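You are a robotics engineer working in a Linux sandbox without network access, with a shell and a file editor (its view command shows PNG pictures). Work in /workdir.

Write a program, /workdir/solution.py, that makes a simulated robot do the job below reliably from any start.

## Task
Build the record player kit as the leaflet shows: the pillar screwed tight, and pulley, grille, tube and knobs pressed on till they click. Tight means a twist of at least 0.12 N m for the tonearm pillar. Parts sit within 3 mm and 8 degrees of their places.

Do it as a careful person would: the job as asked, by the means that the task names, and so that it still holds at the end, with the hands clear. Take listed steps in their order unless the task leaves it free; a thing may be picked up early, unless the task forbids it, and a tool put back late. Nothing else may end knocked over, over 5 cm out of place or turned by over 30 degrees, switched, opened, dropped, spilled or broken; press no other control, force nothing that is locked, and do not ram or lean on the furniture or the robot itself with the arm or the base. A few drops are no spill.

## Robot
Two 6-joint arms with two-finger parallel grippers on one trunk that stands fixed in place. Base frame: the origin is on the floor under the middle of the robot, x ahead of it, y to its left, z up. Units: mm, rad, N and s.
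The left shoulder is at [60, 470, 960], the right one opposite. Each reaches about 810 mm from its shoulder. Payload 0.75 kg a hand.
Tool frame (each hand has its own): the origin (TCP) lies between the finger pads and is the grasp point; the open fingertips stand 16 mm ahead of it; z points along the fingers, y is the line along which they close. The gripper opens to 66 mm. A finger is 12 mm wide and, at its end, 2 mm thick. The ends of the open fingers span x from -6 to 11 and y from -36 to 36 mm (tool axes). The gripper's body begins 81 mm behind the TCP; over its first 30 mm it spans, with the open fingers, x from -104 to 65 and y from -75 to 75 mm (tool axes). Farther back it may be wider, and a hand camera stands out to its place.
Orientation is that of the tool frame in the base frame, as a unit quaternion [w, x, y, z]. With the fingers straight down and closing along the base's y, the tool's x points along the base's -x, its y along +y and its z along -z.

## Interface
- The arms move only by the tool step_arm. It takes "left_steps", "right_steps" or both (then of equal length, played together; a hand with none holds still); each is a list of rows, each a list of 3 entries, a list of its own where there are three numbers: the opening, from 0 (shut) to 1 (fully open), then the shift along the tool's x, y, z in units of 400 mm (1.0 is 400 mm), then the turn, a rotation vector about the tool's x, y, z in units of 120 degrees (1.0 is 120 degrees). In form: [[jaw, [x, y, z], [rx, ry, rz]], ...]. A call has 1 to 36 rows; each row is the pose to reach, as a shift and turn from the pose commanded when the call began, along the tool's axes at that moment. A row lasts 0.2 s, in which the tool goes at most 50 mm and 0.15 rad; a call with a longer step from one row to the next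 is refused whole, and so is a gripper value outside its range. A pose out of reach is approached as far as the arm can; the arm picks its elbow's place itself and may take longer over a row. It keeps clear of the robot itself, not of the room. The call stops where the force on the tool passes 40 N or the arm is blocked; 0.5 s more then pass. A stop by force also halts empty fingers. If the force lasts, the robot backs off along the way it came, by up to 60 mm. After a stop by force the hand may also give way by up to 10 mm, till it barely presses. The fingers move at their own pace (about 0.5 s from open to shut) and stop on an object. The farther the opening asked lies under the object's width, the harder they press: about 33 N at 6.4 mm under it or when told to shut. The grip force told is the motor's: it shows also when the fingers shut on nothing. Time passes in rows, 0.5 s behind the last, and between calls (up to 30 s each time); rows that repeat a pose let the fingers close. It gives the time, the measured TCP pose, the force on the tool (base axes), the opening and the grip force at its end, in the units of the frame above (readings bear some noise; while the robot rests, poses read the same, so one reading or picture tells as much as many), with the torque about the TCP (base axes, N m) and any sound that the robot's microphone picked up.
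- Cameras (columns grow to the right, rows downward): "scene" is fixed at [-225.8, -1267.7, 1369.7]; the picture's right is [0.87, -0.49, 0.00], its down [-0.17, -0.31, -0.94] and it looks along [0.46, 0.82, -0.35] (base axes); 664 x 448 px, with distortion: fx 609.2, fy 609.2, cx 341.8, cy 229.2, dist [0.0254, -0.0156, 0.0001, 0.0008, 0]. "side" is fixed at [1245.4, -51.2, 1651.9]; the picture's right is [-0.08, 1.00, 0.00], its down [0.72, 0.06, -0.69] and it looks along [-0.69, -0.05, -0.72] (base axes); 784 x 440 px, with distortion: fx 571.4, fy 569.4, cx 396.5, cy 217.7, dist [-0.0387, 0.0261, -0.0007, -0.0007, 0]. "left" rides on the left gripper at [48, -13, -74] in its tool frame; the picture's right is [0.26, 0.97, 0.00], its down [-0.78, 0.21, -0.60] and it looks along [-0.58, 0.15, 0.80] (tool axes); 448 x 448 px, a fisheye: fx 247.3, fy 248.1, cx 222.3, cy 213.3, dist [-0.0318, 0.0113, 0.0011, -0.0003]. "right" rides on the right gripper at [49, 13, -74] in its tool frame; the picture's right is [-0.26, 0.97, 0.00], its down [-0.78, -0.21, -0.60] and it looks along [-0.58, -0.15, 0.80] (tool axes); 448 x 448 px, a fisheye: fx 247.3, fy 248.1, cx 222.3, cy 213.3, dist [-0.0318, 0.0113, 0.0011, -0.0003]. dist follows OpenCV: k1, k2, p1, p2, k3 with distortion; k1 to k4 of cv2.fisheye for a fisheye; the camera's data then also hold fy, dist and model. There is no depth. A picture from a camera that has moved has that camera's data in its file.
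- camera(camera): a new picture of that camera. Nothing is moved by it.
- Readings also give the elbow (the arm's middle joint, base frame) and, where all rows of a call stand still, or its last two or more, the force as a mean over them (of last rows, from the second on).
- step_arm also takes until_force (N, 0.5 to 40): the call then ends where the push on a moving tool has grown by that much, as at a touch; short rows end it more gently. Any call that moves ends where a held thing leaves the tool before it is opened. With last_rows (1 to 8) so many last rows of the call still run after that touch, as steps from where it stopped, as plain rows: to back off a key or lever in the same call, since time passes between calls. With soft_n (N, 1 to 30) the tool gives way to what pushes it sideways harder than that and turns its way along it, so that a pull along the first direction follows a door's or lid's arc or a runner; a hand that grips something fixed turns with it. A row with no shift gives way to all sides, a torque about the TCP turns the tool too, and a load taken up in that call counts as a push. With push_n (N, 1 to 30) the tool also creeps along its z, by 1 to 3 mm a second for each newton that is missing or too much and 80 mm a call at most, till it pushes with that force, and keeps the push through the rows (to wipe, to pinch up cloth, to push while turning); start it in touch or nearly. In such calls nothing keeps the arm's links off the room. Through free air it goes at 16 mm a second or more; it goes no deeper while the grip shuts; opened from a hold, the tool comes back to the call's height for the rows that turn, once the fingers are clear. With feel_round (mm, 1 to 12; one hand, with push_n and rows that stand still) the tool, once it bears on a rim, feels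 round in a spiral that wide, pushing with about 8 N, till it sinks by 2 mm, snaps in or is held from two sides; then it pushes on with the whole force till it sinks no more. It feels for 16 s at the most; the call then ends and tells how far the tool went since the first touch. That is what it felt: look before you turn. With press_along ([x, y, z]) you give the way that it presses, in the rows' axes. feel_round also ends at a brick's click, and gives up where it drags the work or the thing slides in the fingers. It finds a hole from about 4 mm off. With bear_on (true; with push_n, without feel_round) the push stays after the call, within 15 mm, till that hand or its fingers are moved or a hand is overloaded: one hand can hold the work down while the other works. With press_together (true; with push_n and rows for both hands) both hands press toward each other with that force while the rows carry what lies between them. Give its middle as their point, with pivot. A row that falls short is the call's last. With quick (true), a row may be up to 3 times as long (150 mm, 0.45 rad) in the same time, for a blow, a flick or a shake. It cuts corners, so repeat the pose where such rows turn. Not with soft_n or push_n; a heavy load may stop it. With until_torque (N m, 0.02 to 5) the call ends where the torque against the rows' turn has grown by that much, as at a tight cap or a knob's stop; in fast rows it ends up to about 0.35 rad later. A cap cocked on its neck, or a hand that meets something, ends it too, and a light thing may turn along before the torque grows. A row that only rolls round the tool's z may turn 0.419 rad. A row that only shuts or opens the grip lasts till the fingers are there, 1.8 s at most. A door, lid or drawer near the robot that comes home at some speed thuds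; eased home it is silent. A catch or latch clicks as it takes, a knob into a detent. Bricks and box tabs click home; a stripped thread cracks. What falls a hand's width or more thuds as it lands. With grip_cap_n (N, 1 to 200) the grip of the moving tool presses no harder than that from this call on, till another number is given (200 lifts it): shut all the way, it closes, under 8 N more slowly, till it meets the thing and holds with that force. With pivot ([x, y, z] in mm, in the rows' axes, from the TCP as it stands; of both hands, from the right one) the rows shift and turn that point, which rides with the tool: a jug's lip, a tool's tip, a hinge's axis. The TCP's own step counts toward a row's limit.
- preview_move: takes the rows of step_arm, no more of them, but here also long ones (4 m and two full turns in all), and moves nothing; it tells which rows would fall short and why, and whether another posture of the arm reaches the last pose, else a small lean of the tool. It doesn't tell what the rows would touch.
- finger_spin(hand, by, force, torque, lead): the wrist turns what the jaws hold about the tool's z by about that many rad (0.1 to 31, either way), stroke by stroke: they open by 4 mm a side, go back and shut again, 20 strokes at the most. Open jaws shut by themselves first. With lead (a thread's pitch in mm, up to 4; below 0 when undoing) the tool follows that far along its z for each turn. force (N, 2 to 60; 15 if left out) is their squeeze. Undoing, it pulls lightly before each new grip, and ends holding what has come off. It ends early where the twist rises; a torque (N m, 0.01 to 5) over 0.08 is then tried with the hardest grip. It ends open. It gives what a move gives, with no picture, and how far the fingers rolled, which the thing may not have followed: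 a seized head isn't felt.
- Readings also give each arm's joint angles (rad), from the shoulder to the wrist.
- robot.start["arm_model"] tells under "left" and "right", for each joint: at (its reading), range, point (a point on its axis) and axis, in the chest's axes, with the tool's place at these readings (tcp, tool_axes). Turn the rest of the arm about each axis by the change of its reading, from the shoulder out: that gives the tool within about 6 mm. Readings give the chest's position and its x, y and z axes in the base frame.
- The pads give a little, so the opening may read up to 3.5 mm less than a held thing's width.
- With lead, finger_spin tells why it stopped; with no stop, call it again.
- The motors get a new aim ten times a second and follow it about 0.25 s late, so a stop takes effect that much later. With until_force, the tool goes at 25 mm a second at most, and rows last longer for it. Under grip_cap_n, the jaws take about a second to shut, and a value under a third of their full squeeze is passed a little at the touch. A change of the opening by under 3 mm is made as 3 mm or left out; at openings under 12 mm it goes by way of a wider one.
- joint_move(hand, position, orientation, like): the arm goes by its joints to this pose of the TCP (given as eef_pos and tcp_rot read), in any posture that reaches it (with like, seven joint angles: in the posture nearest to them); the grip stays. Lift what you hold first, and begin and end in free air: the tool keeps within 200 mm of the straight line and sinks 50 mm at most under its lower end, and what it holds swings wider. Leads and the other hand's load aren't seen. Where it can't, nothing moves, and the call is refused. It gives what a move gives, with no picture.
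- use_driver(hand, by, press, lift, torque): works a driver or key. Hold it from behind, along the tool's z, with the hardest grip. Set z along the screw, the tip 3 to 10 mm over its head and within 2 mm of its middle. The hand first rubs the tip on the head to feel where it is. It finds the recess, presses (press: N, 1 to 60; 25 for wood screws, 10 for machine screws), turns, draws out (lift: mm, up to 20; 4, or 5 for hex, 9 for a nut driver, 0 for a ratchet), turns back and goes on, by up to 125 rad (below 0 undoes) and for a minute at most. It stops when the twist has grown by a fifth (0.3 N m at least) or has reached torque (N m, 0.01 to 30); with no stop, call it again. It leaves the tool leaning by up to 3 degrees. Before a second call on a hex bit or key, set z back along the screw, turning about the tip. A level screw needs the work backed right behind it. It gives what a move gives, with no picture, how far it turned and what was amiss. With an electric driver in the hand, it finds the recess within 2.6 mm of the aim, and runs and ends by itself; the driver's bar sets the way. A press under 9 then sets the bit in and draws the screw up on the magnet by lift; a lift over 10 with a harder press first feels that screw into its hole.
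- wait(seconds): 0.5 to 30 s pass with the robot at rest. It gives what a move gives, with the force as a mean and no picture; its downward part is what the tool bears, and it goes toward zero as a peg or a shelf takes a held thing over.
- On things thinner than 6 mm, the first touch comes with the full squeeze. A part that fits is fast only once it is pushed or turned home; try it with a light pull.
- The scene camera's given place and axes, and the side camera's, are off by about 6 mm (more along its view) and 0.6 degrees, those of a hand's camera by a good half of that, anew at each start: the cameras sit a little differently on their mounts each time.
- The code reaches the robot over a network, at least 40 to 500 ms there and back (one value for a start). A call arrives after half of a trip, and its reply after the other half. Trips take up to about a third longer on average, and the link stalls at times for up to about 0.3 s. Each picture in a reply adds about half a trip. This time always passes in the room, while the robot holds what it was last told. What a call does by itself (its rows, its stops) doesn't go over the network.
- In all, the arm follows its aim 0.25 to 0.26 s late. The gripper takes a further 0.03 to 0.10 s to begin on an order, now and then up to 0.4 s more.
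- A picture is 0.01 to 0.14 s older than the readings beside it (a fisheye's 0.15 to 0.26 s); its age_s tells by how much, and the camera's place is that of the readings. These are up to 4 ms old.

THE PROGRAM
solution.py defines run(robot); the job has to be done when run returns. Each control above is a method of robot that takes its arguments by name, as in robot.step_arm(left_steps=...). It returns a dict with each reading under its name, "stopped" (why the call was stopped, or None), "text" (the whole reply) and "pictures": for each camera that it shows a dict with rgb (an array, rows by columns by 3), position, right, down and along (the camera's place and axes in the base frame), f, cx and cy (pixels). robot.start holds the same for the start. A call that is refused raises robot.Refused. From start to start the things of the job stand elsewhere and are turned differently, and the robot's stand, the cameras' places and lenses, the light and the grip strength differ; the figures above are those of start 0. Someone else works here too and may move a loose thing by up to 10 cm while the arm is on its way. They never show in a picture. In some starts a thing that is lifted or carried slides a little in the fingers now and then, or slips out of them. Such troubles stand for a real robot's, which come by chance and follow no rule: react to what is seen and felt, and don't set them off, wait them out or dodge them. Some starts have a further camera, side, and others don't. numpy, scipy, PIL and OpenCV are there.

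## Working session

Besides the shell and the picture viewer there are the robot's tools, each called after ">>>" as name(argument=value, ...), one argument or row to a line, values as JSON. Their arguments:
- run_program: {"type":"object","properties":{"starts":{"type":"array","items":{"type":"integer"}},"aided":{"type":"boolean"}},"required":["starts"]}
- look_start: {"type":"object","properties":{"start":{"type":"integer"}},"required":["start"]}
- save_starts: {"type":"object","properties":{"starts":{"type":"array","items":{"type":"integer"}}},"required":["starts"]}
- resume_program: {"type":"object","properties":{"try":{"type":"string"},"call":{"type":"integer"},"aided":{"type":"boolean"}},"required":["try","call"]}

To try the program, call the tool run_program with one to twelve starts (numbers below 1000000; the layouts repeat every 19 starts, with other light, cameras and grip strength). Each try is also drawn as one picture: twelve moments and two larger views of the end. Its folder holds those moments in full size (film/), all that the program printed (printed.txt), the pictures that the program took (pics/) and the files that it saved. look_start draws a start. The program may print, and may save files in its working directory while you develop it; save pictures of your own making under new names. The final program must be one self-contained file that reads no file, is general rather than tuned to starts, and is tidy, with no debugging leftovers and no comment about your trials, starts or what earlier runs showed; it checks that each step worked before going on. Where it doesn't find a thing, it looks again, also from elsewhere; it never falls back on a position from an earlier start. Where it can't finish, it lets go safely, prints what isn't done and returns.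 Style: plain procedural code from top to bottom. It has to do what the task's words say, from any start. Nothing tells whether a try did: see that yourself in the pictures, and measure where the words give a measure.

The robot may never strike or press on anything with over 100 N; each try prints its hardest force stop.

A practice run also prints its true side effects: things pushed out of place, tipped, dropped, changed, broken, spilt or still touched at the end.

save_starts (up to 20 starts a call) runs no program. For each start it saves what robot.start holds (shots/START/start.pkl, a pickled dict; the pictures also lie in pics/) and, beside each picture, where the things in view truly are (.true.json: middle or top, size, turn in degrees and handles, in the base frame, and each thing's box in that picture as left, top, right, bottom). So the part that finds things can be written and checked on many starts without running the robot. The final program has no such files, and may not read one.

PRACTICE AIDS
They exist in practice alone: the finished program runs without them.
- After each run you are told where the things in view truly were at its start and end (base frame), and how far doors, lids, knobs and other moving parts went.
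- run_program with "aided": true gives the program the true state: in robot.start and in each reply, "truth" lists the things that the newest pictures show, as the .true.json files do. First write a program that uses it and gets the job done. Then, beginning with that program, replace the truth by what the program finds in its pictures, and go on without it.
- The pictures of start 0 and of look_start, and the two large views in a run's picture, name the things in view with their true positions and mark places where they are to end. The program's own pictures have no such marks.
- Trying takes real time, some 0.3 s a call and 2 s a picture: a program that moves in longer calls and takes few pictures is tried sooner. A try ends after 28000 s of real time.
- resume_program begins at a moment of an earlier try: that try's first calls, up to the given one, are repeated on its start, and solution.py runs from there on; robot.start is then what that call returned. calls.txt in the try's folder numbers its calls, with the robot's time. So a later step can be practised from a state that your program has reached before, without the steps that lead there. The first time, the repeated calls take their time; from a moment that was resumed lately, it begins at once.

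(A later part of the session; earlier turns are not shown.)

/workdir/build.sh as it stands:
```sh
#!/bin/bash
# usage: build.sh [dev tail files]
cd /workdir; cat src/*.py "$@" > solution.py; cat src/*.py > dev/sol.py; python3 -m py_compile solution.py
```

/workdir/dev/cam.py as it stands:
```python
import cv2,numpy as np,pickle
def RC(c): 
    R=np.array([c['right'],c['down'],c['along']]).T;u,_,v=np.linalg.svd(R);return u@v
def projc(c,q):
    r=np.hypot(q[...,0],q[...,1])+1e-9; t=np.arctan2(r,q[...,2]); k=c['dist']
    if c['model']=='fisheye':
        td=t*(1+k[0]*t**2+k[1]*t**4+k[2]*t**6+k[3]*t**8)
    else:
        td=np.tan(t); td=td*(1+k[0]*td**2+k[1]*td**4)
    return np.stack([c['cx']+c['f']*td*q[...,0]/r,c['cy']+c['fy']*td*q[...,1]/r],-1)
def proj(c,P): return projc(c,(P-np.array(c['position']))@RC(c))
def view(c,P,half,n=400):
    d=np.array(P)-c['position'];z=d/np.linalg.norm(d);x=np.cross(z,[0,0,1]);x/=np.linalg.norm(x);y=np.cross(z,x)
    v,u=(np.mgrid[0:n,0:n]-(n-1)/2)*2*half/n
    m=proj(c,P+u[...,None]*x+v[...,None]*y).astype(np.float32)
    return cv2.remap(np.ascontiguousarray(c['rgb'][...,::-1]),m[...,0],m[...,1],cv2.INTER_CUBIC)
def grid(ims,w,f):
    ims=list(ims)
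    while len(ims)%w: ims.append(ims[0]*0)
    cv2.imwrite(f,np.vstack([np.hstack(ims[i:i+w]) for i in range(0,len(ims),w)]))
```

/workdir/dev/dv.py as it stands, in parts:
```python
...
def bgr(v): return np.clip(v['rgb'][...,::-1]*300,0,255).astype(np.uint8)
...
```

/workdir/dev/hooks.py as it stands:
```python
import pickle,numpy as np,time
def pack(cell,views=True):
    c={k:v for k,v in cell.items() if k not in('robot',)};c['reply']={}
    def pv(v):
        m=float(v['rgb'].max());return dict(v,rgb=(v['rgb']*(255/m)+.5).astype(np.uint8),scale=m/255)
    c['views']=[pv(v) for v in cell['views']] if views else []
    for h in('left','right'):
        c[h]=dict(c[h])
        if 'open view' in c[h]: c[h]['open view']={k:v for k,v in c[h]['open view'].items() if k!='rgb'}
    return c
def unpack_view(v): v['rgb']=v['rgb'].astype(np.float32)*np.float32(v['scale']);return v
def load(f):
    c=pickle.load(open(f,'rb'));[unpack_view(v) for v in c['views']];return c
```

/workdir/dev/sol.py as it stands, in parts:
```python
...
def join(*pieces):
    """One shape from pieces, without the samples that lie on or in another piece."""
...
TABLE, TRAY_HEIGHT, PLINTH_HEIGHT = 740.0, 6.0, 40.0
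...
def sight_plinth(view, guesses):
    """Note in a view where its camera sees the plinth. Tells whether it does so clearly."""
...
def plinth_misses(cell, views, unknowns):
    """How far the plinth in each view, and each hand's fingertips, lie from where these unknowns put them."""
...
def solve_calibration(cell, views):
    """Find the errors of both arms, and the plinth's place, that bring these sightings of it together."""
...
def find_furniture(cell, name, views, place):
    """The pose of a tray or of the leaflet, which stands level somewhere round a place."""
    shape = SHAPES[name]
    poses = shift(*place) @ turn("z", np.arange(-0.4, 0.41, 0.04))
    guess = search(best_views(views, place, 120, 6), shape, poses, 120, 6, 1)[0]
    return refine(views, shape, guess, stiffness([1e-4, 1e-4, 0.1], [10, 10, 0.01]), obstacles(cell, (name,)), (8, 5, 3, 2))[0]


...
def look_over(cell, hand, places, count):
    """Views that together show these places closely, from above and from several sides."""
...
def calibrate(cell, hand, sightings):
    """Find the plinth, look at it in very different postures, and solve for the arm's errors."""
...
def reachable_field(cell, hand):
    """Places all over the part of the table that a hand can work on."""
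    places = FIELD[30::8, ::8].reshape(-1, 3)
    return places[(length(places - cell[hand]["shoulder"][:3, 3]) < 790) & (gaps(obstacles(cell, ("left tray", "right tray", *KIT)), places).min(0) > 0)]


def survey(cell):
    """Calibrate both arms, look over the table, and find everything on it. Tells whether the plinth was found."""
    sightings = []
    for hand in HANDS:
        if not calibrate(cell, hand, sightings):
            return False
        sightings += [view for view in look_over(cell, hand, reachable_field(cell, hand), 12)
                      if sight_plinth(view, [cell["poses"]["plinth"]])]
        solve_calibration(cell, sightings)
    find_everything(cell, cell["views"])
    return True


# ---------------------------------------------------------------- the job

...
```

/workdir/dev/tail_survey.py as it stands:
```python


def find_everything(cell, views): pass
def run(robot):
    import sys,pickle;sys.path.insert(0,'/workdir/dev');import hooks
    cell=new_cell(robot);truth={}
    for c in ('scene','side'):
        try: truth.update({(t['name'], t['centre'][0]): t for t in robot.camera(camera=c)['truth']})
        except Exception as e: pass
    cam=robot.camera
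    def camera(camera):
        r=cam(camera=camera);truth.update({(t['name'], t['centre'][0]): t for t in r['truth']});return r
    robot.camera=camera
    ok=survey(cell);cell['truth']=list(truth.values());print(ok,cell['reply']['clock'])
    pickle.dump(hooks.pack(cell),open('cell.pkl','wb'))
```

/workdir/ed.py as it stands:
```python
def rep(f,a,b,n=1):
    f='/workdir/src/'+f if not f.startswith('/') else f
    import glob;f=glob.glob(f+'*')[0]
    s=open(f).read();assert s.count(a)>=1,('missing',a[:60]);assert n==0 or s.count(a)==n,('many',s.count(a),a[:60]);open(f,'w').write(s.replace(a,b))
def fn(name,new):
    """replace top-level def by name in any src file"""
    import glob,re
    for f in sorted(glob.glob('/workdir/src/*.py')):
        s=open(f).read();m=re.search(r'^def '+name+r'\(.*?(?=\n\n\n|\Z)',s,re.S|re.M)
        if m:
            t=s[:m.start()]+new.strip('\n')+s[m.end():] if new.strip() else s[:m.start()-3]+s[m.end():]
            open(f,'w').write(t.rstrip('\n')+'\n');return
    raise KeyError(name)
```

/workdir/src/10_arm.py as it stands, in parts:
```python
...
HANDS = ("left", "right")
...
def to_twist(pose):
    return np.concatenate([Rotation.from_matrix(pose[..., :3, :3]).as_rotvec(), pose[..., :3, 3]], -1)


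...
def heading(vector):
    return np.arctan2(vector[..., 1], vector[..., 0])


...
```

```bash
cd /workdir; cat dev/t3.py; ls runs runs/007_start0 | head -60; cat runs/007_start0/printed.txt | tail -20
```

```text
from dv import *
ORDER=SEARCH_ORDER
TN={'speaker':'small speaker','tonearm':'tonearm','motor':'small motor','tube':'amplifier tube'}
def truth_of(T,n):
    r=[t for t in T if (t['name']==TN[n] if n in TN else n.split()[0] in t['name'])];return r[0] if r and 'knob' not in n else None
if __name__=='__main__':
  ims=[]
  for s in map(int,sys.argv[1:]):
    cell=pickle.load(open(f'/workdir/dev/cell{s}.pkl','rb'));V=[v for v in cell['views'] if v['joints'][2]>.5];o=[];t0=time.time()
    tp=truth_of(cell['truth'],'plinth');W=shift(*tp['centre'][:2],780)@turn('z',np.radians(tp['yaw']))@inverse(cell['poses']['plinth'])
    y=cell['poses']['plinth'][1,3]
    for n,pl in(('left tray',(550,y+310,746)),('right tray',(550,y-310,746)),('leaflet',(725,y,740))):
        p=cell['poses'][n]=find_furniture(cell,n,V,np.array(pl));o.append('%d,%d,%d'%(*(W@p)[:2,3],np.degrees(heading(p[:3,0]))))
    for n in ORDER:
        t=time.time();sc,p=find(cell,n,V);tr=truth_of(cell['truth'],n)
        if p is None: o.append(n+' NONE');ims.append(np.zeros((120,120,3),np.uint8));continue
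        cell['poses'][n]=p;m=middle(n,p);e=length(transform(W,m)-tr['centre']) if tr else 0;tilt=np.degrees(np.arccos(p[2,2]))
        bad=tr and (e>12 or (abs(tilt-tr['tilt'])>8 and not KIT[n]['reversible']))
        o.append('%02d'%(sc*100)+('!%s e%.0f t%.0f/%d'%(n,e,tilt,tr['tilt']) if bad else ''))
        ims.append(crop(best_views(V,m,20,1)[0],shape_of(n),p,120,'%.2f'%sc))
    print(s,'%.0fs'%(time.time()-t0),' '.join(o));pickle.dump(cell,open(f'/workdir/dev/found{s}.pkl','wb'))
  grid(ims,len(ORDER),f'/workdir/v/d{sys.argv[1]}.png')
runs:
002_start0
003_start0
003_start11
003_start3
004_start0
004_start12
004_start14
004_start4
005_start12
006_start20
006_start21
006_start22
006_start23
006_start24
006_start25
006_start26
006_start27
006_start28
006_start29
007_start0
007_start8

runs/007_start0:
calls.txt
cell.pkl
film
film.png
pics
printed.txt
solution.py
True 164.7
```

View /workdir/runs/007_start8/film.png

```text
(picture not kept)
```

```bash
cd /workdir/dev && export OMP_NUM_THREADS=1 && cat > t6.py <<'E'
from dv import *
import hooks
for f in sys.argv[1:]:
    cell=hooks.load(f'/workdir/runs/{f}/cell.pkl')
    V=[v for v in cell['views'] if v.get('score',0)>.35]
    p=cell['poses']['plinth']
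    u=np.r_[p[:2,3],heading(p[:3,0]),cell['left']['errors'],cell['right']['errors']]
    print(f,len(cell['views']),len(V),u[:3])
    for h in HANDS: print(h,cell[h]['errors'][:6]*1000,cell[h]['errors'][6:8]*1000,cell[h]['errors'][8:11],cell[h]['errors'][11:14]*1000,cell[h]['errors'][14:],to_twist(cell[h]['mount']@cell[h]['fingertips']))
    M=plinth_misses(cell,V,u)
    print(' '.join('%s%.1f/%.2f'%(v['hand'][0],np.sqrt(np.mean(m**2)),v['joints'][2]) for v,m in zip(V,M)))
    print([t for t in cell['truth'] if 'plinth' in t['name']][0])
    grid([cv2.resize(bgr(v),(224,224),interpolation=cv2.INTER_AREA) for v in cell['views']],8,f'/workdir/v/s{f[4:]}.png')
E
python3 t6.py 007_start0 007_start8
```

```text
007_start0 38 33 [551.44  70.79  -1.57]
left [-10.28  -0.88   2.95  34.52  -9.56 -25.74] [ 1.7  -1.07] [-0.01 -1.1  -0.86] [-6.8   3.44  1.38] [ 5.03 -0.16 -2.67] [-0.    0.    0.   -0.15  0.15  0.03]
right [ 10.13   5.41  -7.98 -25.52  -0.48  12.73] [-0.99  0.39] [ 0.   1.1 -0.7] [-3.36 -1.17 -0.33] [-2.14  6.03 -4.99] [ 0.    0.   -0.   -0.21  0.15  0.08]
l0.6/1.04 l0.5/2.09 l0.3/1.46 l0.3/2.06 l0.5/1.63 l0.5/1.36 l0.5/0.76 l0.5/0.58 l0.5/1.34 l0.5/1.54 l0.5/1.75 l0.1/2.28 l0.1/1.64 l0.4/1.13 l0.6/1.13 l0.9/1.56 l0.5/0.93 r0.2/1.03 r0.4/1.24 r0.4/1.54 r0.3/1.84 r0.3/0.94 r0.2/0.64 r0.4/1.56 r0.9/1.14 r0.5/0.85 r0.5/1.97 r1.3/1.86 r0.8/1.29 r0.4/0.52 r0.5/1.16 r1.4/1.96 r0.4/1.20
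{'name': 'player plinth', 'centre': [550.0, 70.0, 772.0], 'size': [300.0, 220.0, 64.0], 'yaw': -90.0, 'tilt': 0, 'foot_top_z': [740.0, 804.0]}
007_start8 38 33 [552.72 121.33  -1.57]
left [ -4.27   1.42  -6.14  14.61  -5.82 -22.61] [0.8  0.52] [-0.37  0.34 -1.82] [-5.99  2.84  1.76] [-0.43 -0.05 -2.7 ] [-0.    0.   -0.   -0.08  0.17  0.13]
right [ -4.24   1.99   2.1   16.19 -21.02  60.82] [ 0.64 -0.92] [ 0.36 -0.34  0.1 ] [-2.53 -2.99 -0.89] [-1.64  0.28 -0.74] [-0.   -0.    0.   -0.15  0.16  0.02]
l0.6/1.04 l0.5/0.55 l0.3/1.87 l0.3/1.75 l0.3/1.83 l0.4/1.31 l0.3/2.35 l0.3/2.02 l0.4/1.90 l0.4/1.40 l0.4/0.95 l0.3/1.63 l0.5/1.95 l0.4/1.34 l0.6/1.08 l0.4/0.72 l0.7/1.26 l0.1/1.44 r0.5/1.03 r0.3/1.67 r0.2/1.19 r0.3/0.54 r0.3/0.88 r0.3/0.54 r0.2/1.52 r0.7/1.24 r0.4/1.80 r0.9/1.44 r0.6/1.25 r0.3/1.00 r0.4/1.01 r0.4/1.33 r0.3/1.18
{'name': 'player plinth', 'centre': [550.0, 120.0, 772.0], 'size': [300.0, 220.0, 64.0], 'yaw': -90.0, 'tilt': 0, 'foot_top_z': [740.0, 804.0]}
```

View /workdir/v/sstart8.png

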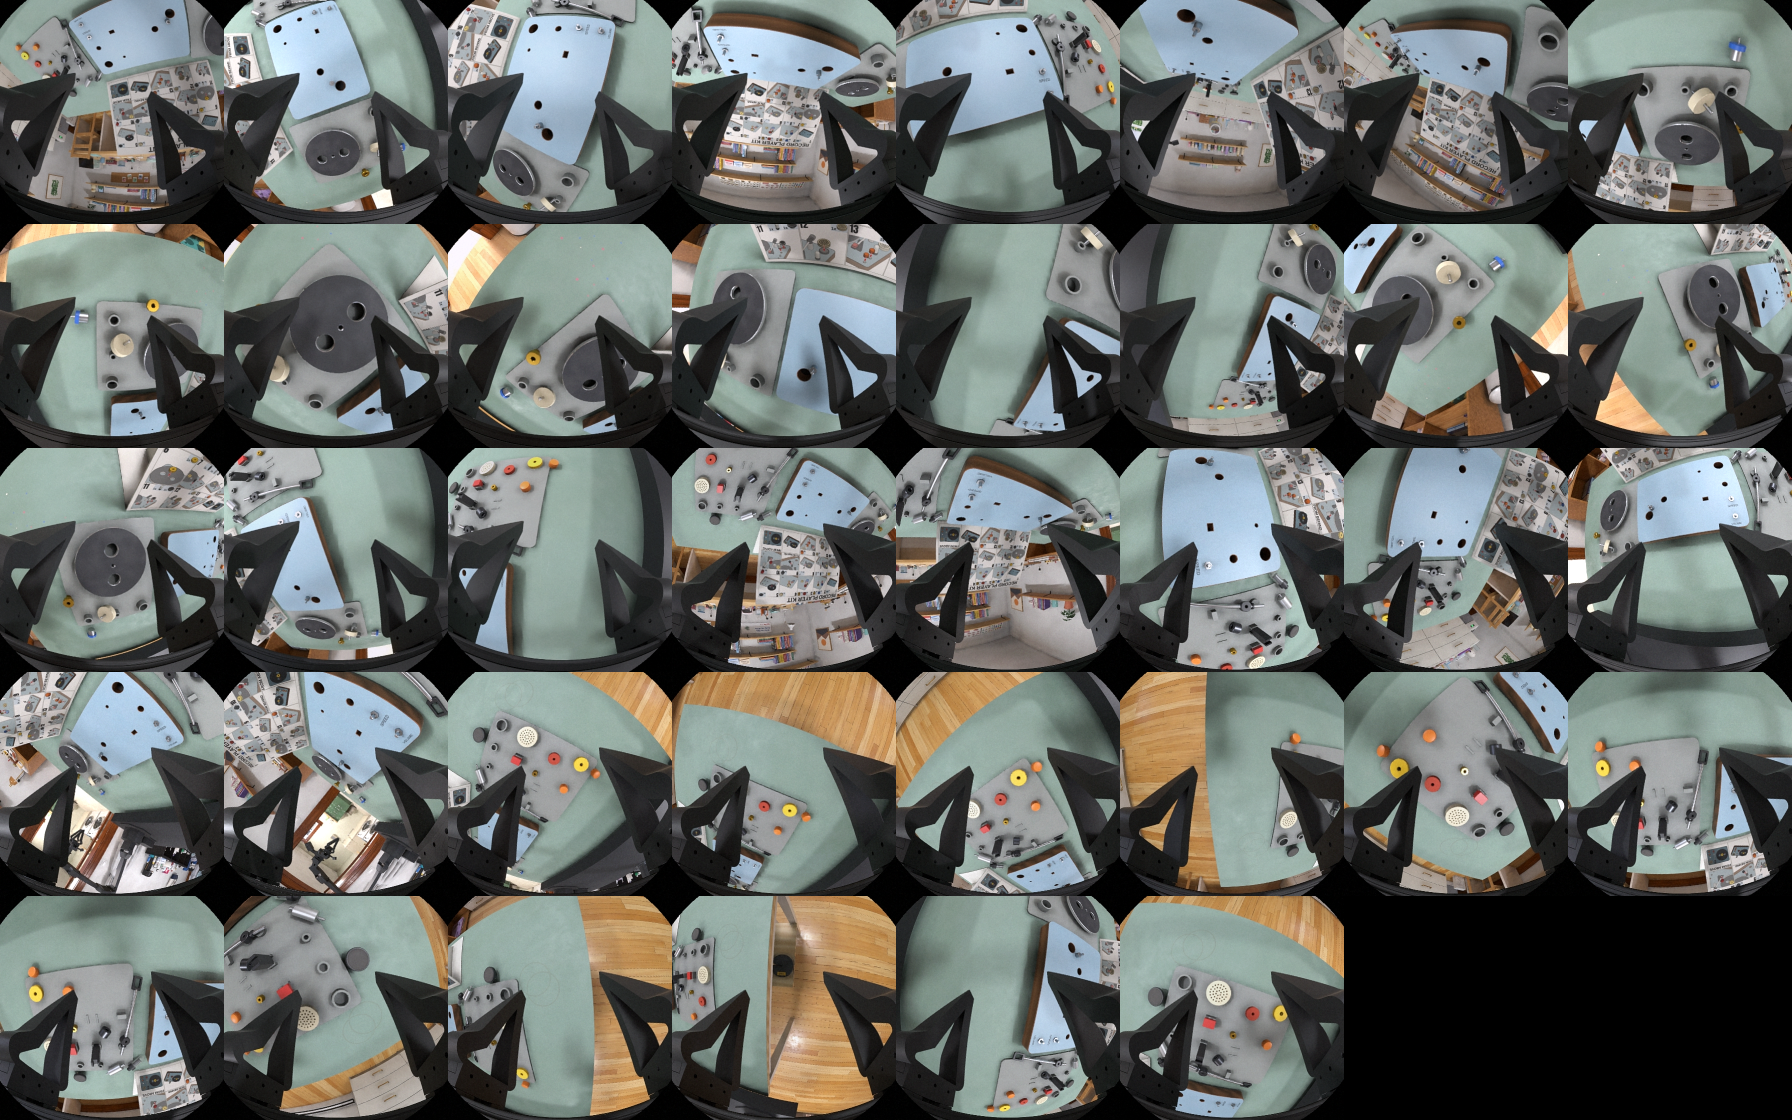

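```bash
cd /workdir && python3 - <<'E'
from ed import *
fn('survey','''
def survey(cell):
    """Calibrate both arms, look over the table, and find everything on it. Tells whether the plinth was found."""
    sightings = []
    for hand in HANDS:
        if not calibrate(cell, hand, sightings):
            return False
        places = reachable_field(cell, hand)
        views = look_over(cell, hand, places[np.abs(places - beside_plinth(cell, hand)).max(1) < 200], 12)
        sightings += [view for view in views if sight_plinth(view, [cell["poses"]["plinth"]])]
        solve_calibration(cell, sightings)
    find_everything(cell, cell["views"])
    return True
''')
rep('45','''def find_everything(cell, views):
    poses = cell["poses"]
    for name, side in (("left tray", 1), ("right tray", -1)):
        poses[name] = find_furniture(cell, name, views, np.array([550, poses["plinth"][1, 3] + 310 * side, TABLE + TRAY_HEIGHT]))
''','''def beside_plinth(cell, hand):
    """The middle of the space on one side of the plinth, where a tray has room."""
    return np.array([550, cell["poses"]["plinth"][1, 3] + (310 if hand == "left" else -310), TABLE + TRAY_HEIGHT])


def find_everything(cell, views):
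    poses = cell["poses"]
    for hand in HANDS:
        poses[hand + " tray"] = find_furniture(cell, hand + " tray", views, beside_plinth(cell, hand))
''')
E
./build.sh dev/tail_survey.py
```

```text
(no output)
```

>>> run_program(
  starts=[1,2,3,4,5,6,7,9,10,11],
  aided=true,
)

```text
start 1: the program ran to its end; ended at 211 s after 119 calls; force stops 0; side effects: none; picture: runs/008_start1/film.png
truly, at the start (base frame, mm): player plinth middle [551.0, -15.0, 772.0], turned -90.0 degrees; brass bearing bush middle [410.0, 390.0, 759.0], turned -152.0 degrees; small motor middle [556.0, 434.0, 755.0], turned -178.0 degrees; rubber idler wheel middle [515.0, -433.0, 751.0], turned -90.0 degrees; drive hub middle [398.0, 285.0, 765.0], turned 103.0 degrees; turntable platter middle [600.0, 280.0, 765.0], turned 0.0 degrees; singles adapter middle [503.0, -321.0, 753.0], turned 2.0 degrees; forked arm rest middle [590.0, -310.0, 782.0], turned -90.0 degrees; tonearm middle [547.0, -245.0, 764.0], turned -90.0 degrees; counterweight middle [628.0, -355.0, 758.0], turned -59.0 degrees; pickup cartridge middle [632.0, -304.0, 758.0], turned -6.0 degrees; small speaker middle [718.0, -395.0, 751.0], turned 104.0 degrees; motor pulley middle [716.0, -342.0, 747.0], turned 20.0 degrees; tonearm pillar middle [537.0, -372.0, 757.0], turned -173.0 degrees; speaker grille middle [590.0, -433.0, 753.0], turned -90.0 degrees; amplifier tube middle [720.0, -254.0, 750.0], turned 2.0 degrees
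truly, at the end (base frame, mm): player plinth middle [481.0, -54.0, 772.0], turned -92.0 degrees; brass bearing bush middle [410.0, 390.0, 759.0], turned -152.0 degrees; small motor middle [556.0, 434.0, 755.0], turned -178.0 degrees; rubber idler wheel middle [515.0, -433.0, 751.0], turned -90.0 degrees; drive hub middle [398.0, 285.0, 765.0], turned 103.0 degrees; turntable platter middle [600.0, 280.0, 765.0], turned 0.0 degrees; singles adapter middle [503.0, -321.0, 753.0], turned 2.0 degrees; forked arm rest middle [590.0, -310.0, 782.0], turned -90.0 degrees; tonearm middle [547.0, -245.0, 764.0], turned -90.0 degrees; counterweight middle [628.0, -355.0, 758.0], turned -59.0 degrees; pickup cartridge middle [632.0, -304.0, 758.0], turned -6.0 degrees; small speaker middle [718.0, -395.0, 751.0], turned 104.0 degrees; motor pulley middle [716.0, -342.0, 747.0], turned 20.0 degrees; tonearm pillar middle [537.0, -372.0, 757.0], turned -173.0 degrees; speaker grille middle [590.0, -433.0, 753.0], turned -90.0 degrees; amplifier tube middle [720.0, -254.0, 750.0], turned 2.0 degrees
True 209.9

start 2: the program ran to its end; ended at 223 s after 120 calls; force stops 0; side effects: none; picture: runs/008_start2/film.png
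truly, at the start (base frame, mm): player plinth middle [546.0, 12.0, 772.0], turned 3.0 degrees; brass bearing bush middle [477.0, 347.0, 759.0], turned -25.0 degrees; small motor middle [476.0, 216.0, 766.0], turned 113.0 degrees; rubber idler wheel middle [515.0, -433.0, 751.0], turned -90.0 degrees; drive hub middle [489.0, 291.0, 770.0], turned -36.0 degrees; turntable platter middle [611.0, 276.0, 765.0], turned 1.0 degrees; singles adapter middle [440.0, -433.0, 751.0], turned -90.0 degrees; forked arm rest middle [590.0, -310.0, 782.0], turned -90.0 degrees; tonearm middle [547.0, -245.0, 764.0], turned -90.0 degrees; counterweight middle [678.0, -169.0, 752.0], turned 128.0 degrees; pickup cartridge middle [540.0, -376.0, 758.0], turned -85.0 degrees; small speaker middle [724.0, -432.0, 751.0], turned -73.0 degrees; motor pulley middle [680.0, -227.0, 753.0], turned 7.0 degrees; tonearm pillar middle [556.0, -158.0, 751.0], turned -72.0 degrees; speaker grille middle [590.0, -433.0, 753.0], turned -90.0 degrees; amplifier tube middle [628.0, -367.0, 757.0], turned -37.0 degrees
truly, at the end (base frame, mm): player plinth middle [518.0, 23.0, 772.0], turned 3.0 degrees; brass bearing bush middle [477.0, 347.0, 759.0], turned -25.0 degrees; small motor middle [476.0, 216.0, 766.0], turned 113.0 degrees; rubber idler wheel middle [515.0, -433.0, 751.0], turned -90.0 degrees; drive hub middle [489.0, 291.0, 770.0], turned -36.0 degrees; turntable platter middle [611.0, 276.0, 765.0], turned 1.0 degrees; singles adapter middle [440.0, -433.0, 751.0], turned -90.0 degrees; forked arm rest middle [590.0, -310.0, 782.0], turned -90.0 degrees; tonearm middle [547.0, -245.0, 764.0], turned -90.0 degrees; counterweight middle [678.0, -169.0, 752.0], turned 128.0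 degrees; pickup cartridge middle [540.0, -376.0, 758.0], turned -85.0 degrees; small speaker middle [724.0, -432.0, 751.0], turned -73.0 degrees; motor pulley middle [680.0, -227.0, 753.0], turned 7.0 degrees; tonearm pillar middle [556.0, -158.0, 751.0], turned -72.0 degrees; speaker grille middle [590.0, -433.0, 753.0], turned -90.0 degrees; amplifier tube middle [628.0, -367.0, 757.0], turned -37.0 degrees
True 222.4

start 3: the program ran to its end; ended at 165 s after 119 calls; force stops 0; side effects: none; picture: runs/008_start3/film.png
truly, at the start (base frame, mm): player plinth middle [550.0, -26.0, 772.0], turned -92.0 degrees; brass bearing bush middle [506.0, 451.0, 753.0], turned 101.0 degrees; small motor middle [369.0, 361.0, 755.0], turned 51.0 degrees; rubber idler wheel middle [722.0, -399.0, 745.0], turned 37.0 degrees; drive hub middle [470.0, 236.0, 770.0], turned -71.0 degrees; turntable platter middle [600.0, 280.0, 765.0], turned 0.0 degrees; singles adapter middle [410.0, -387.0, 751.0], turned 113.0 degrees; forked arm rest middle [590.0, -310.0, 782.0], turned -90.0 degrees; tonearm middle [547.0, -245.0, 764.0], turned -90.0 degrees; counterweight middle [553.0, -190.0, 752.0], turned -98.0 degrees; pickup cartridge middle [535.0, -361.0, 758.0], turned 10.0 degrees; small speaker middle [652.0, -392.0, 757.0], turned -10.0 degrees; motor pulley middle [520.0, -279.0, 753.0], turned 34.0 degrees; tonearm pillar middle [718.0, -289.0, 751.0], turned -1.0 degrees; speaker grille middle [564.0, -425.0, 753.0], turned 117.0 degrees; amplifier tube middle [705.0, -341.0, 755.0], turned -30.0 degrees
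truly, at the end (base frame, mm): player plinth middle [550.0, -26.0, 772.0], turned -92.0 degrees; brass bearing bush middle [506.0, 451.0, 753.0], turned 101.0 degrees; small motor middle [369.0, 361.0, 755.0], turned 51.0 degrees; rubber idler wheel middle [722.0, -399.0, 745.0], turned 37.0 degrees; drive hub middle [470.0, 236.0, 770.0], turned -71.0 degrees; turntable platter middle [600.0, 280.0, 765.0], turned 0.0 degrees; singles adapter middle [410.0, -387.0, 751.0], turned 113.0 degrees; forked arm rest middle [590.0, -310.0, 782.0], turned -90.0 degrees; tonearm middle [547.0, -245.0, 764.0], turned -90.0 degrees; counterweight middle [553.0, -190.0, 752.0], turned -98.0 degrees; pickup cartridge middle [535.0, -361.0, 758.0], turned 10.0 degrees; small speaker middle [652.0, -392.0, 757.0], turned -10.0 degrees; motor pulley middle [520.0, -279.0, 753.0], turned 34.0 degrees; tonearm pillar middle [718.0, -289.0, 751.0], turned -1.0 degrees; speaker grille middle [564.0, -425.0, 753.0], turned 117.0 degrees; amplifier tube middle [705.0, -341.0, 755.0], turned -30.0 degrees
True 164.2

start 4: the program ran to its end; ended at 173 s after 119 calls; force stops 0; side effects: none; picture: runs/008_start4/film.png
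truly, at the start (base frame, mm): player plinth middle [482.0, 3.0, 772.0], turned -170.0 degrees; brass bearing bush middle [442.0, 506.0, 753.0], turned -71.0 degrees; small motor middle [480.0, 176.0, 755.0], turned -7.0 degrees; rubber idler wheel middle [515.0, -383.0, 751.0], turned -90.0 degrees; drive hub middle [370.0, 351.0, 765.0], turned -109.0 degrees; turntable platter middle [600.0, 330.0, 765.0], turned 0.0 degrees; singles adapter middle [444.0, -404.0, 751.0], turned -160.0 degrees; forked arm rest middle [590.0, -260.0, 782.0], turned -90.0 degrees; tonearm middle [547.0, -195.0, 764.0], turned -90.0 degrees; counterweight middle [550.0, -256.0, 758.0], turned -177.0 degrees; pickup cartridge middle [535.0, -319.0, 758.0], turned 159.0 degrees; small speaker middle [665.0, -383.0, 758.0], turned -90.0 degrees; motor pulley middle [564.0, -156.0, 747.0], turned 104.0 degrees; tonearm pillar middle [582.0, -353.0, 770.0], turned 9.0 degrees; speaker grille middle [590.0, -383.0, 753.0], turned -90.0 degrees; amplifier tube middle [760.0, -392.0, 751.0], turned -41.0 degrees
truly, at the end (base frame, mm): player plinth middle [482.0, 3.0, 772.0], turned -170.0 degrees; brass bearing bush middle [442.0, 506.0, 753.0], turned -71.0 degrees; small motor middle [480.0, 176.0, 755.0], turned -7.0 degrees; rubber idler wheel middle [515.0, -383.0, 751.0], turned -90.0 degrees; drive hub middle [370.0, 351.0, 765.0], turned -109.0 degrees; turntable platter middle [600.0, 330.0, 765.0], turned 0.0 degrees; singles adapter middle [444.0, -404.0, 751.0], turned -160.0 degrees; forked arm rest middle [590.0, -260.0, 782.0], turned -90.0 degrees; tonearm middle [547.0, -195.0, 764.0], turned -90.0 degrees; counterweight middle [550.0, -256.0, 758.0], turned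 -177.0 degrees; pickup cartridge middle [535.0, -319.0, 758.0], turned 159.0 degrees; small speaker middle [665.0, -383.0, 758.0], turned -90.0 degrees; motor pulley middle [564.0, -156.0, 747.0], turned 104.0 degrees; tonearm pillar middle [582.0, -353.0, 770.0], turned 9.0 degrees; speaker grille middle [590.0, -383.0, 753.0], turned -90.0 degrees; amplifier tube middle [760.0, -392.0, 751.0], turned -41.0 degrees
True 172.4

start 5: the program ran to its end; ended at 154 s after 120 calls; force stops 0; side effects: none; picture: runs/008_start5/film.png
truly, at the start (base frame, mm): player plinth middle [550.0, 70.0, 772.0], turned -90.0 degrees; brass bearing bush middle [459.0, 518.0, 752.0], turned -168.0 degrees; small motor middle [502.0, 236.0, 762.0], turned -7.0 degrees; rubber idler wheel middle [535.0, -300.0, 751.0], turned -173.0 degrees; drive hub middle [470.0, 341.0, 770.0], turned -14.0 degrees; turntable platter middle [600.0, 380.0, 765.0], turned 0.0 degrees; singles adapter middle [410.0, -137.0, 751.0], turned 149.0 degrees; forked arm rest middle [590.0, -210.0, 782.0], turned -90.0 degrees; tonearm middle [547.0, -145.0, 764.0], turned -90.0 degrees; counterweight middle [547.0, -257.0, 758.0], turned -143.0 degrees; pickup cartridge middle [630.0, -226.0, 758.0], turned -53.0 degrees; small speaker middle [665.0, -333.0, 758.0], turned -90.0 degrees; motor pulley middle [719.0, -236.0, 747.0], turned -138.0 degrees; tonearm pillar middle [678.0, -231.0, 757.0], turned 24.0 degrees; speaker grille middle [590.0, -333.0, 753.0], turned -90.0 degrees; amplifier tube middle [682.0, -167.0, 757.0], turned 141.0 degrees
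truly, at the end (base frame, mm): player plinth middle [550.0, 70.0, 772.0], turned -90.0 degrees; brass bearing bush middle [459.0, 518.0, 752.0], turned -168.0 degrees; small motor middle [502.0, 236.0, 762.0], turned -7.0 degrees; rubber idler wheel middle [535.0, -300.0, 751.0], turned -173.0 degrees; drive hub middle [470.0, 341.0, 770.0], turned -14.0 degrees; turntable platter middle [600.0, 380.0, 765.0], turned 0.0 degrees; singles adapter middle [410.0, -137.0, 751.0], turned 149.0 degrees; forked arm rest middle [590.0, -210.0, 782.0], turned -90.0 degrees; tonearm middle [547.0, -145.0, 764.0], turned -90.0 degrees; counterweight middle [547.0, -257.0, 758.0], turned -143.0 degrees; pickup cartridge middle [630.0, -226.0, 758.0], turned -53.0 degrees; small speaker middle [665.0, -333.0, 758.0], turned -90.0 degrees; motor pulley middle [719.0, -236.0, 747.0], turned -138.0 degrees; tonearm pillar middle [678.0, -231.0, 757.0], turned 24.0 degrees; speaker grille middle [590.0, -333.0, 753.0], turned -90.0 degrees; amplifier tube middle [682.0, -167.0, 757.0], turned 141.0 degrees
True 153.6

start 6: the program ran to its end; ended at 164 s after 120 calls; force stops 0; side effects: none; picture: runs/008_start6/film.png
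truly, at the start (base frame, mm): player plinth middle [479.0, -19.0, 772.0], turned 167.0 degrees; brass bearing bush middle [470.0, 212.0, 759.0], turned -88.0 degrees; small motor middle [413.0, 131.0, 755.0], turned -136.0 degrees; rubber idler wheel middle [515.0, -433.0, 751.0], turned -90.0 degrees; drive hub middle [462.0, 326.0, 770.0], turned 166.0 degrees; turntable platter middle [600.0, 280.0, 765.0], turned 0.0 degrees; singles adapter middle [412.0, -236.0, 751.0], turned 78.0 degrees; forked arm rest middle [590.0, -310.0, 782.0], turned -90.0 degrees; tonearm middle [547.0, -245.0, 764.0], turned -90.0 degrees; counterweight middle [650.0, -337.0, 758.0], turned 140.0 degrees; pickup cartridge middle [541.0, -364.0, 758.0], turned -115.0 degrees; small speaker middle [674.0, -406.0, 758.0], turned 21.0 degrees; motor pulley middle [714.0, -333.0, 747.0], turned 89.0 degrees; tonearm pillar middle [636.0, -296.0, 757.0], turned -79.0 degrees; speaker grille middle [590.0, -433.0, 753.0], turned -90.0 degrees; amplifier tube middle [743.0, -289.0, 751.0], turned 168.0 degrees
truly, at the end (base frame, mm): player plinth middle [479.0, -19.0, 772.0], turned 167.0 degrees; brass bearing bush middle [470.0, 212.0, 759.0], turned -88.0 degrees; small motor middle [413.0, 131.0, 755.0], turned -136.0 degrees; rubber idler wheel middle [515.0, -433.0, 751.0], turned -90.0 degrees; drive hub middle [462.0, 326.0, 770.0], turned 166.0 degrees; turntable platter middle [600.0, 280.0, 765.0], turned 0.0 degrees; singles adapter middle [412.0, -236.0, 751.0], turned 78.0 degrees; forked arm rest middle [590.0, -310.0, 782.0], turned -90.0 degrees; tonearm middle [547.0, -245.0, 764.0], turned -90.0 degrees; counterweight middle [650.0, -337.0, 758.0], turned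 140.0 degrees; pickup cartridge middle [541.0, -364.0, 758.0], turned -115.0 degrees; small speaker middle [674.0, -406.0, 758.0], turned 21.0 degrees; motor pulley middle [714.0, -333.0, 747.0], turned 89.0 degrees; tonearm pillar middle [636.0, -296.0, 757.0], turned -79.0 degrees; speaker grille middle [590.0, -433.0, 753.0], turned -90.0 degrees; amplifier tube middle [743.0, -289.0, 751.0], turned 168.0 degrees
True 163.6

start 7: the program ran to its end; ended at 191 s after 119 calls; force stops 0; side effects: none; picture: runs/008_start7/film.png
truly, at the start (base frame, mm): player plinth middle [476.0, -34.0, 772.0], turned -174.0 degrees; brass bearing bush middle [502.0, 162.0, 759.0], turned 85.0 degrees; small motor middle [363.0, 219.0, 755.0], turned 101.0 degrees; rubber idler wheel middle [725.0, -335.0, 745.0], turned -46.0 degrees; drive hub middle [356.0, 308.0, 762.0], turned -52.0 degrees; turntable platter middle [600.0, 280.0, 765.0], turned 0.0 degrees; singles adapter middle [405.0, -467.0, 750.0], turned -104.0 degrees; forked arm rest middle [590.0, -310.0, 782.0], turned -90.0 degrees; tonearm middle [547.0, -245.0, 764.0], turned -90.0 degrees; counterweight middle [687.0, -255.0, 758.0], turned -56.0 degrees; pickup cartridge middle [705.0, -152.0, 748.0], turned 15.0 degrees; small speaker middle [665.0, -433.0, 758.0], turned -90.0 degrees; motor pulley middle [538.0, -382.0, 753.0], turned 32.0 degrees; tonearm pillar middle [626.0, -290.0, 757.0], turned -139.0 degrees; speaker grille middle [590.0, -433.0, 753.0], turned -90.0 degrees; amplifier tube middle [629.0, -359.0, 756.0], turned -168.0 degrees
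truly, at the end (base frame, mm): player plinth middle [476.0, -34.0, 772.0], turned -174.0 degrees; brass bearing bush middle [502.0, 162.0, 759.0], turned 85.0 degrees; small motor middle [363.0, 219.0, 755.0], turned 101.0 degrees; rubber idler wheel middle [725.0, -335.0, 745.0], turned -46.0 degrees; drive hub middle [356.0, 308.0, 762.0], turned -52.0 degrees; turntable platter middle [600.0, 280.0, 765.0], turned 0.0 degrees; singles adapter middle [405.0, -467.0, 750.0], turned -104.0 degrees; forked arm rest middle [590.0, -310.0, 782.0], turned -90.0 degrees; tonearm middle [547.0, -245.0, 764.0], turned -90.0 degrees; counterweight middle [687.0, -255.0, 758.0], turned -56.0 degrees; pickup cartridge middle [705.0, -152.0, 748.0], turned 15.0 degrees; small speaker middle [665.0, -433.0, 758.0], turned -90.0 degrees; motor pulley middle [538.0, -382.0, 753.0], turned 32.0 degrees; tonearm pillar middle [626.0, -290.0, 757.0], turned -139.0 degrees; speaker grille middle [590.0, -433.0, 753.0], turned -90.0 degrees; amplifier tube middle [629.0, -359.0, 756.0], turned -168.0 degrees
True 190.0

start 9: the program ran to its end; ended at 169 s after 122 calls; force stops 0; side effects: none; picture: runs/008_start9/film.png
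truly, at the start (base frame, mm): player plinth middle [531.0, 69.0, 772.0], turned 79.0 degrees; brass bearing bush middle [460.0, 477.0, 759.0], turned 145.0 degrees; small motor middle [407.0, 334.0, 766.0], turned -122.0 degrees; rubber idler wheel middle [515.0, -333.0, 751.0], turned -90.0 degrees; drive hub middle [436.0, 401.0, 777.0], turned -87.0 degrees; turntable platter middle [595.0, 409.0, 765.0], turned 3.0 degrees; singles adapter middle [423.0, -332.0, 751.0], turned -1.0 degrees; forked arm rest middle [590.0, -210.0, 782.0], turned -90.0 degrees; tonearm middle [547.0, -145.0, 764.0], turned -90.0 degrees; counterweight middle [693.0, -136.0, 758.0], turned -15.0 degrees; pickup cartridge middle [590.0, -270.0, 760.0], turned -90.0 degrees; small speaker middle [693.0, -325.0, 758.0], turned 1.0 degrees; motor pulley middle [554.0, -258.0, 753.0], turned -18.0 degrees; tonearm pillar middle [720.0, -186.0, 752.0], turned -38.0 degrees; speaker grille middle [577.0, -324.0, 753.0], turned 8.0 degrees; amplifier tube middle [756.0, -258.0, 751.0], turned -171.0 degrees
truly, at the end (base frame, mm): player plinth middle [531.0, 69.0, 772.0], turned 79.0 degrees; brass bearing bush middle [460.0, 477.0, 759.0], turned 145.0 degrees; small motor middle [407.0, 334.0, 766.0], turned -122.0 degrees; rubber idler wheel middle [515.0, -333.0, 751.0], turned -90.0 degrees; drive hub middle [436.0, 401.0, 777.0], turned -87.0 degrees; turntable platter middle [595.0, 409.0, 765.0], turned 3.0 degrees; singles adapter middle [423.0, -332.0, 751.0], turned -1.0 degrees; forked arm rest middle [590.0, -210.0, 782.0], turned -90.0 degrees; tonearm middle [547.0, -145.0, 764.0], turned -90.0 degrees; counterweight middle [693.0, -136.0, 758.0], turned -15.0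 degrees; pickup cartridge middle [590.0, -270.0, 760.0], turned -90.0 degrees; small speaker middle [693.0, -325.0, 758.0], turned 1.0 degrees; motor pulley middle [554.0, -258.0, 753.0], turned -18.0 degrees; tonearm pillar middle [720.0, -186.0, 752.0], turned -38.0 degrees; speaker grille middle [577.0, -324.0, 753.0], turned 8.0 degrees; amplifier tube middle [756.0, -258.0, 751.0], turned -171.0 degrees
True 168.8

start 10: the program ran to its end; ended at 165 s after 121 calls; force stops 0; side effects: none; picture: runs/008_start10/film.png
truly, at the start (base frame, mm): player plinth middle [463.0, -19.0, 772.0], turned 12.0 degrees; brass bearing bush middle [562.0, 452.0, 753.0], turned 67.0 degrees; small motor middle [481.0, 341.0, 766.0], turned 1.0 degrees; rubber idler wheel middle [515.0, -433.0, 751.0], turned -90.0 degrees; drive hub middle [446.0, 265.0, 777.0], turned 85.0 degrees; turntable platter middle [596.0, 277.0, 765.0], turned 1.0 degrees; singles adapter middle [416.0, -422.0, 751.0], turned 135.0 degrees; forked arm rest middle [590.0, -310.0, 782.0], turned -90.0 degrees; tonearm middle [547.0, -245.0, 764.0], turned -90.0 degrees; counterweight middle [630.0, -350.0, 758.0], turned 64.0 degrees; pickup cartridge middle [536.0, -298.0, 758.0], turned -92.0 degrees; small speaker middle [665.0, -433.0, 758.0], turned -90.0 degrees; motor pulley middle [686.0, -357.0, 753.0], turned -99.0 degrees; tonearm pillar middle [689.0, -168.0, 751.0], turned -127.0 degrees; speaker grille middle [590.0, -433.0, 753.0], turned -90.0 degrees; amplifier tube middle [737.0, -252.0, 751.0], turned -126.0 degrees
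truly, at the end (base frame, mm): player plinth middle [463.0, -19.0, 772.0], turned 12.0 degrees; brass bearing bush middle [562.0, 452.0, 753.0], turned 67.0 degrees; small motor middle [481.0, 341.0, 766.0], turned 1.0 degrees; rubber idler wheel middle [515.0, -433.0, 751.0], turned -90.0 degrees; drive hub middle [446.0, 265.0, 777.0], turned 85.0 degrees; turntable platter middle [596.0, 277.0, 765.0], turned 1.0 degrees; singles adapter middle [416.0, -422.0, 751.0], turned 135.0 degrees; forked arm rest middle [590.0, -310.0, 782.0], turned -90.0 degrees; tonearm middle [547.0, -245.0, 764.0], turned -90.0 degrees; counterweight middle [630.0, -350.0, 758.0], turned 64.0 degrees; pickup cartridge middle [536.0, -298.0, 758.0], turned -92.0 degrees; small speaker middle [665.0, -433.0, 758.0], turned -90.0 degrees; motor pulley middle [686.0, -357.0, 753.0], turned -99.0 degrees; tonearm pillar middle [689.0, -168.0, 751.0], turned -127.0 degrees; speaker grille middle [590.0, -433.0, 753.0], turned -90.0 degrees; amplifier tube middle [737.0, -252.0, 751.0], turned -126.0 degrees
True 165.0

start 11: the program ran to its end; ended at 167 s after 119 calls; force stops 0; side effects: none; picture: runs/008_start11/film.png
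truly, at the start (base frame, mm): player plinth middle [555.0, 77.0, 772.0], turned -89.0 degrees; brass bearing bush middle [543.0, 499.0, 759.0], turned -2.0 degrees; small motor middle [461.0, 328.0, 766.0], turned 154.0 degrees; rubber idler wheel middle [515.0, -333.0, 751.0], turned -90.0 degrees; drive hub middle [431.0, 392.0, 777.0], turned 104.0 degrees; turntable platter middle [600.0, 380.0, 765.0], turned 0.0 degrees; singles adapter middle [408.0, -304.0, 751.0], turned 46.0 degrees; forked arm rest middle [590.0, -210.0, 782.0], turned -90.0 degrees; tonearm middle [547.0, -145.0, 764.0], turned -90.0 degrees; counterweight middle [693.0, -237.0, 758.0], turned -121.0 degrees; pickup cartridge middle [632.0, -280.0, 758.0], turned 78.0 degrees; small speaker middle [665.0, -333.0, 758.0], turned -90.0 degrees; motor pulley middle [532.0, -278.0, 753.0], turned -165.0 degrees; tonearm pillar middle [679.0, -192.0, 757.0], turned -124.0 degrees; speaker grille middle [590.0, -333.0, 753.0], turned -90.0 degrees; amplifier tube middle [652.0, -90.0, 750.0], turned -48.0 degrees
truly, at the end (base frame, mm): player plinth middle [555.0, 77.0, 772.0], turned -89.0 degrees; brass bearing bush middle [543.0, 499.0, 759.0], turned -2.0 degrees; small motor middle [461.0, 328.0, 766.0], turned 154.0 degrees; rubber idler wheel middle [515.0, -333.0, 751.0], turned -90.0 degrees; drive hub middle [431.0, 392.0, 777.0], turned 104.0 degrees; turntable platter middle [600.0, 380.0, 765.0], turned 0.0 degrees; singles adapter middle [408.0, -304.0, 751.0], turned 46.0 degrees; forked arm rest middle [590.0, -210.0, 782.0], turned -90.0 degrees; tonearm middle [547.0, -145.0, 764.0], turned -90.0 degrees; counterweight middle [693.0, -237.0, 758.0], turned -121.0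 degrees; pickup cartridge middle [632.0, -280.0, 758.0], turned 78.0 degrees; small speaker middle [665.0, -333.0, 758.0], turned -90.0 degrees; motor pulley middle [532.0, -278.0, 753.0], turned -165.0 degrees; tonearm pillar middle [679.0, -192.0, 757.0], turned -124.0 degrees; speaker grille middle [590.0, -333.0, 753.0], turned -90.0 degrees; amplifier tube middle [652.0, -90.0, 750.0], turned -48.0 degrees
True 166.6
```

```bash
cd /workdir/dev && export OMP_NUM_THREADS=1 && python3 t6.py 008_start1 008_start2 008_start7 | cut -c1-700
```

```text
008_start1 38 30 [484.67 -55.9   -1.6 ]
left [ 13.89 -14.63   6.67 -81.65   0.68  -5.76] [ 8.11 -5.08] [1.14 5.82 8.97] [ 1.66 -1.09 -0.54] [-2.84 -9.76  8.11] [-0.01 -0.   -0.    0.24  0.26 -0.64]
right [ 12.75  -3.    -3.08  -9.92 -40.7    7.39] [-2.54  4.43] [-1.15 -5.82 -0.98] [-2.48 -3.99 -2.98] [1.   2.73 0.62] [ 0.    0.   -0.   -0.1   0.25  0.13]
l72.8/1.02 l76.3/1.59 l1.6/1.75 l3.1/0.82 l1.7/1.24 l5.1/1.97 l2.6/1.95 l3.0/1.09 l1.4/0.69 l2.5/0.56 l2.4/1.31 r0.5/1.03 r0.4/2.13 r0.3/2.12 r0.3/2.15 r0.4/0.79 r0.3/0.75 r0.5/2.38 r0.4/1.67 r0.6/1.78 r0.4/1.61 r0.4/1.89 r0.4/1.12 r0.4/0.85 r0.4/0.84 r0.3/0.85 r0.3/1.01 r0.6/0.98 r1.6/1.41 r0.2/1.41
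{'name': 'player plinth', 'centre': [551.0, -15.0, 772.0], 'size': [300.0, 220.0, 64.0], 'yaw': -90.0, 'tilt': 0, 'foot_top_z': [740.0, 804.0]}
008_start2 38 28 [527.71   7.55   0.03]
left [-35.85 -10.59   2.3   49.06  35.12  48.83] [1.33 7.31] [-1.82  1.94 -2.67] [-1.22 -4.43 -2.67] [ 1.86  0.88 -1.68] [-0.   -0.    0.    0.07 -0.02 -0.04]
right [ -6.38   8.62   3.51 -57.55  10.3   39.36] [-2.81 -9.73] [ 1.81 -1.94 -0.39] [-2.96  5.61  4.29] [4.05 0.64 2.06] [ 0.    0.    0.   -0.19  0.11  0.13]
l0.6/1.02 l0.6/1.22 l0.6/1.92 l0.5/1.85 l0.3/1.92 l30.3/1.50 l28.0/0.52 l8.1/0.83 l5.5/1.32 l4.8/1.31 l8.8/1.09 r0.5/1.03 r0.4/1.95 r0.2/1.57 r0.1/0.99 r0.4/2.09 r0.6/1.31 r0.7/0.76 r0.5/0.95 r0.5/1.18 r0.9/1.04 r0.6/1.74 r0.6/1.91 r0.9/1.56 r0.6/1.87 r0.5/0.59 r0.8/0.97 r0.2/1.04
{'name': 'player plinth', 'centre': [546.0, 12.0, 772.0], 'size': [300.0, 220.0, 64.0], 'yaw': 3.0, 'tilt': 0, 'foot_top_z': [740.0, 804.0]}
008_start7 38 32 [475.29 -36.86  -3.03]
left [ -3.12   8.31  -1.75  -1.29  -0.39 -38.94] [ 0.38 -7.13] [ 0.75 -1.47 -0.43] [-10.86  -1.58  -2.47] [4.08 1.64 0.95] [ 0.    0.   -0.   -0.06  0.07  0.03]
right [ 20.95   0.99   4.99 -74.45  -1.7  -19.59] [-6.79 -3.08] [-0.76  1.47  0.12] [-7.    3.68  2.29] [0.61 2.05 6.8 ] [-0.    0.    0.   -0.16  0.15  0.04]
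l0.6/1.04 l0.4/1.43 l0.2/2.23 l0.3/1.65 l0.2/2.01 l0.3/1.26 l0.4/1.66 l0.2/1.03 l0.2/1.02 l0.6/1.08 l0.7/0.61 l0.1/1.32 l0.2/1.32 l0.5/1.58 l0.6/1.69 l0.3/1.20 l0.4/1.48 l0.2/0.85 r0.7/1.04 r0.9/0.59 r0.6/1.40 r0.5/2.18 r0.2/2.23 r0.2/1.66 r0.3/2.02 r0.8/1.61 r0.4/1.52 r0.4/1.52 r0.6/1.71 r0.2/1.36 r0.7/1.03 r0.9/0.87
{'name': 'player plinth', 'centre': [476.0, -34.0, 772.0], 'size': [300.0, 220.0, 64.0], 'yaw': -174.0, 'tilt': 0, 'foot_top_z': [740.0, 804.0]}
```

View /workdir/runs/008_start1/film.png

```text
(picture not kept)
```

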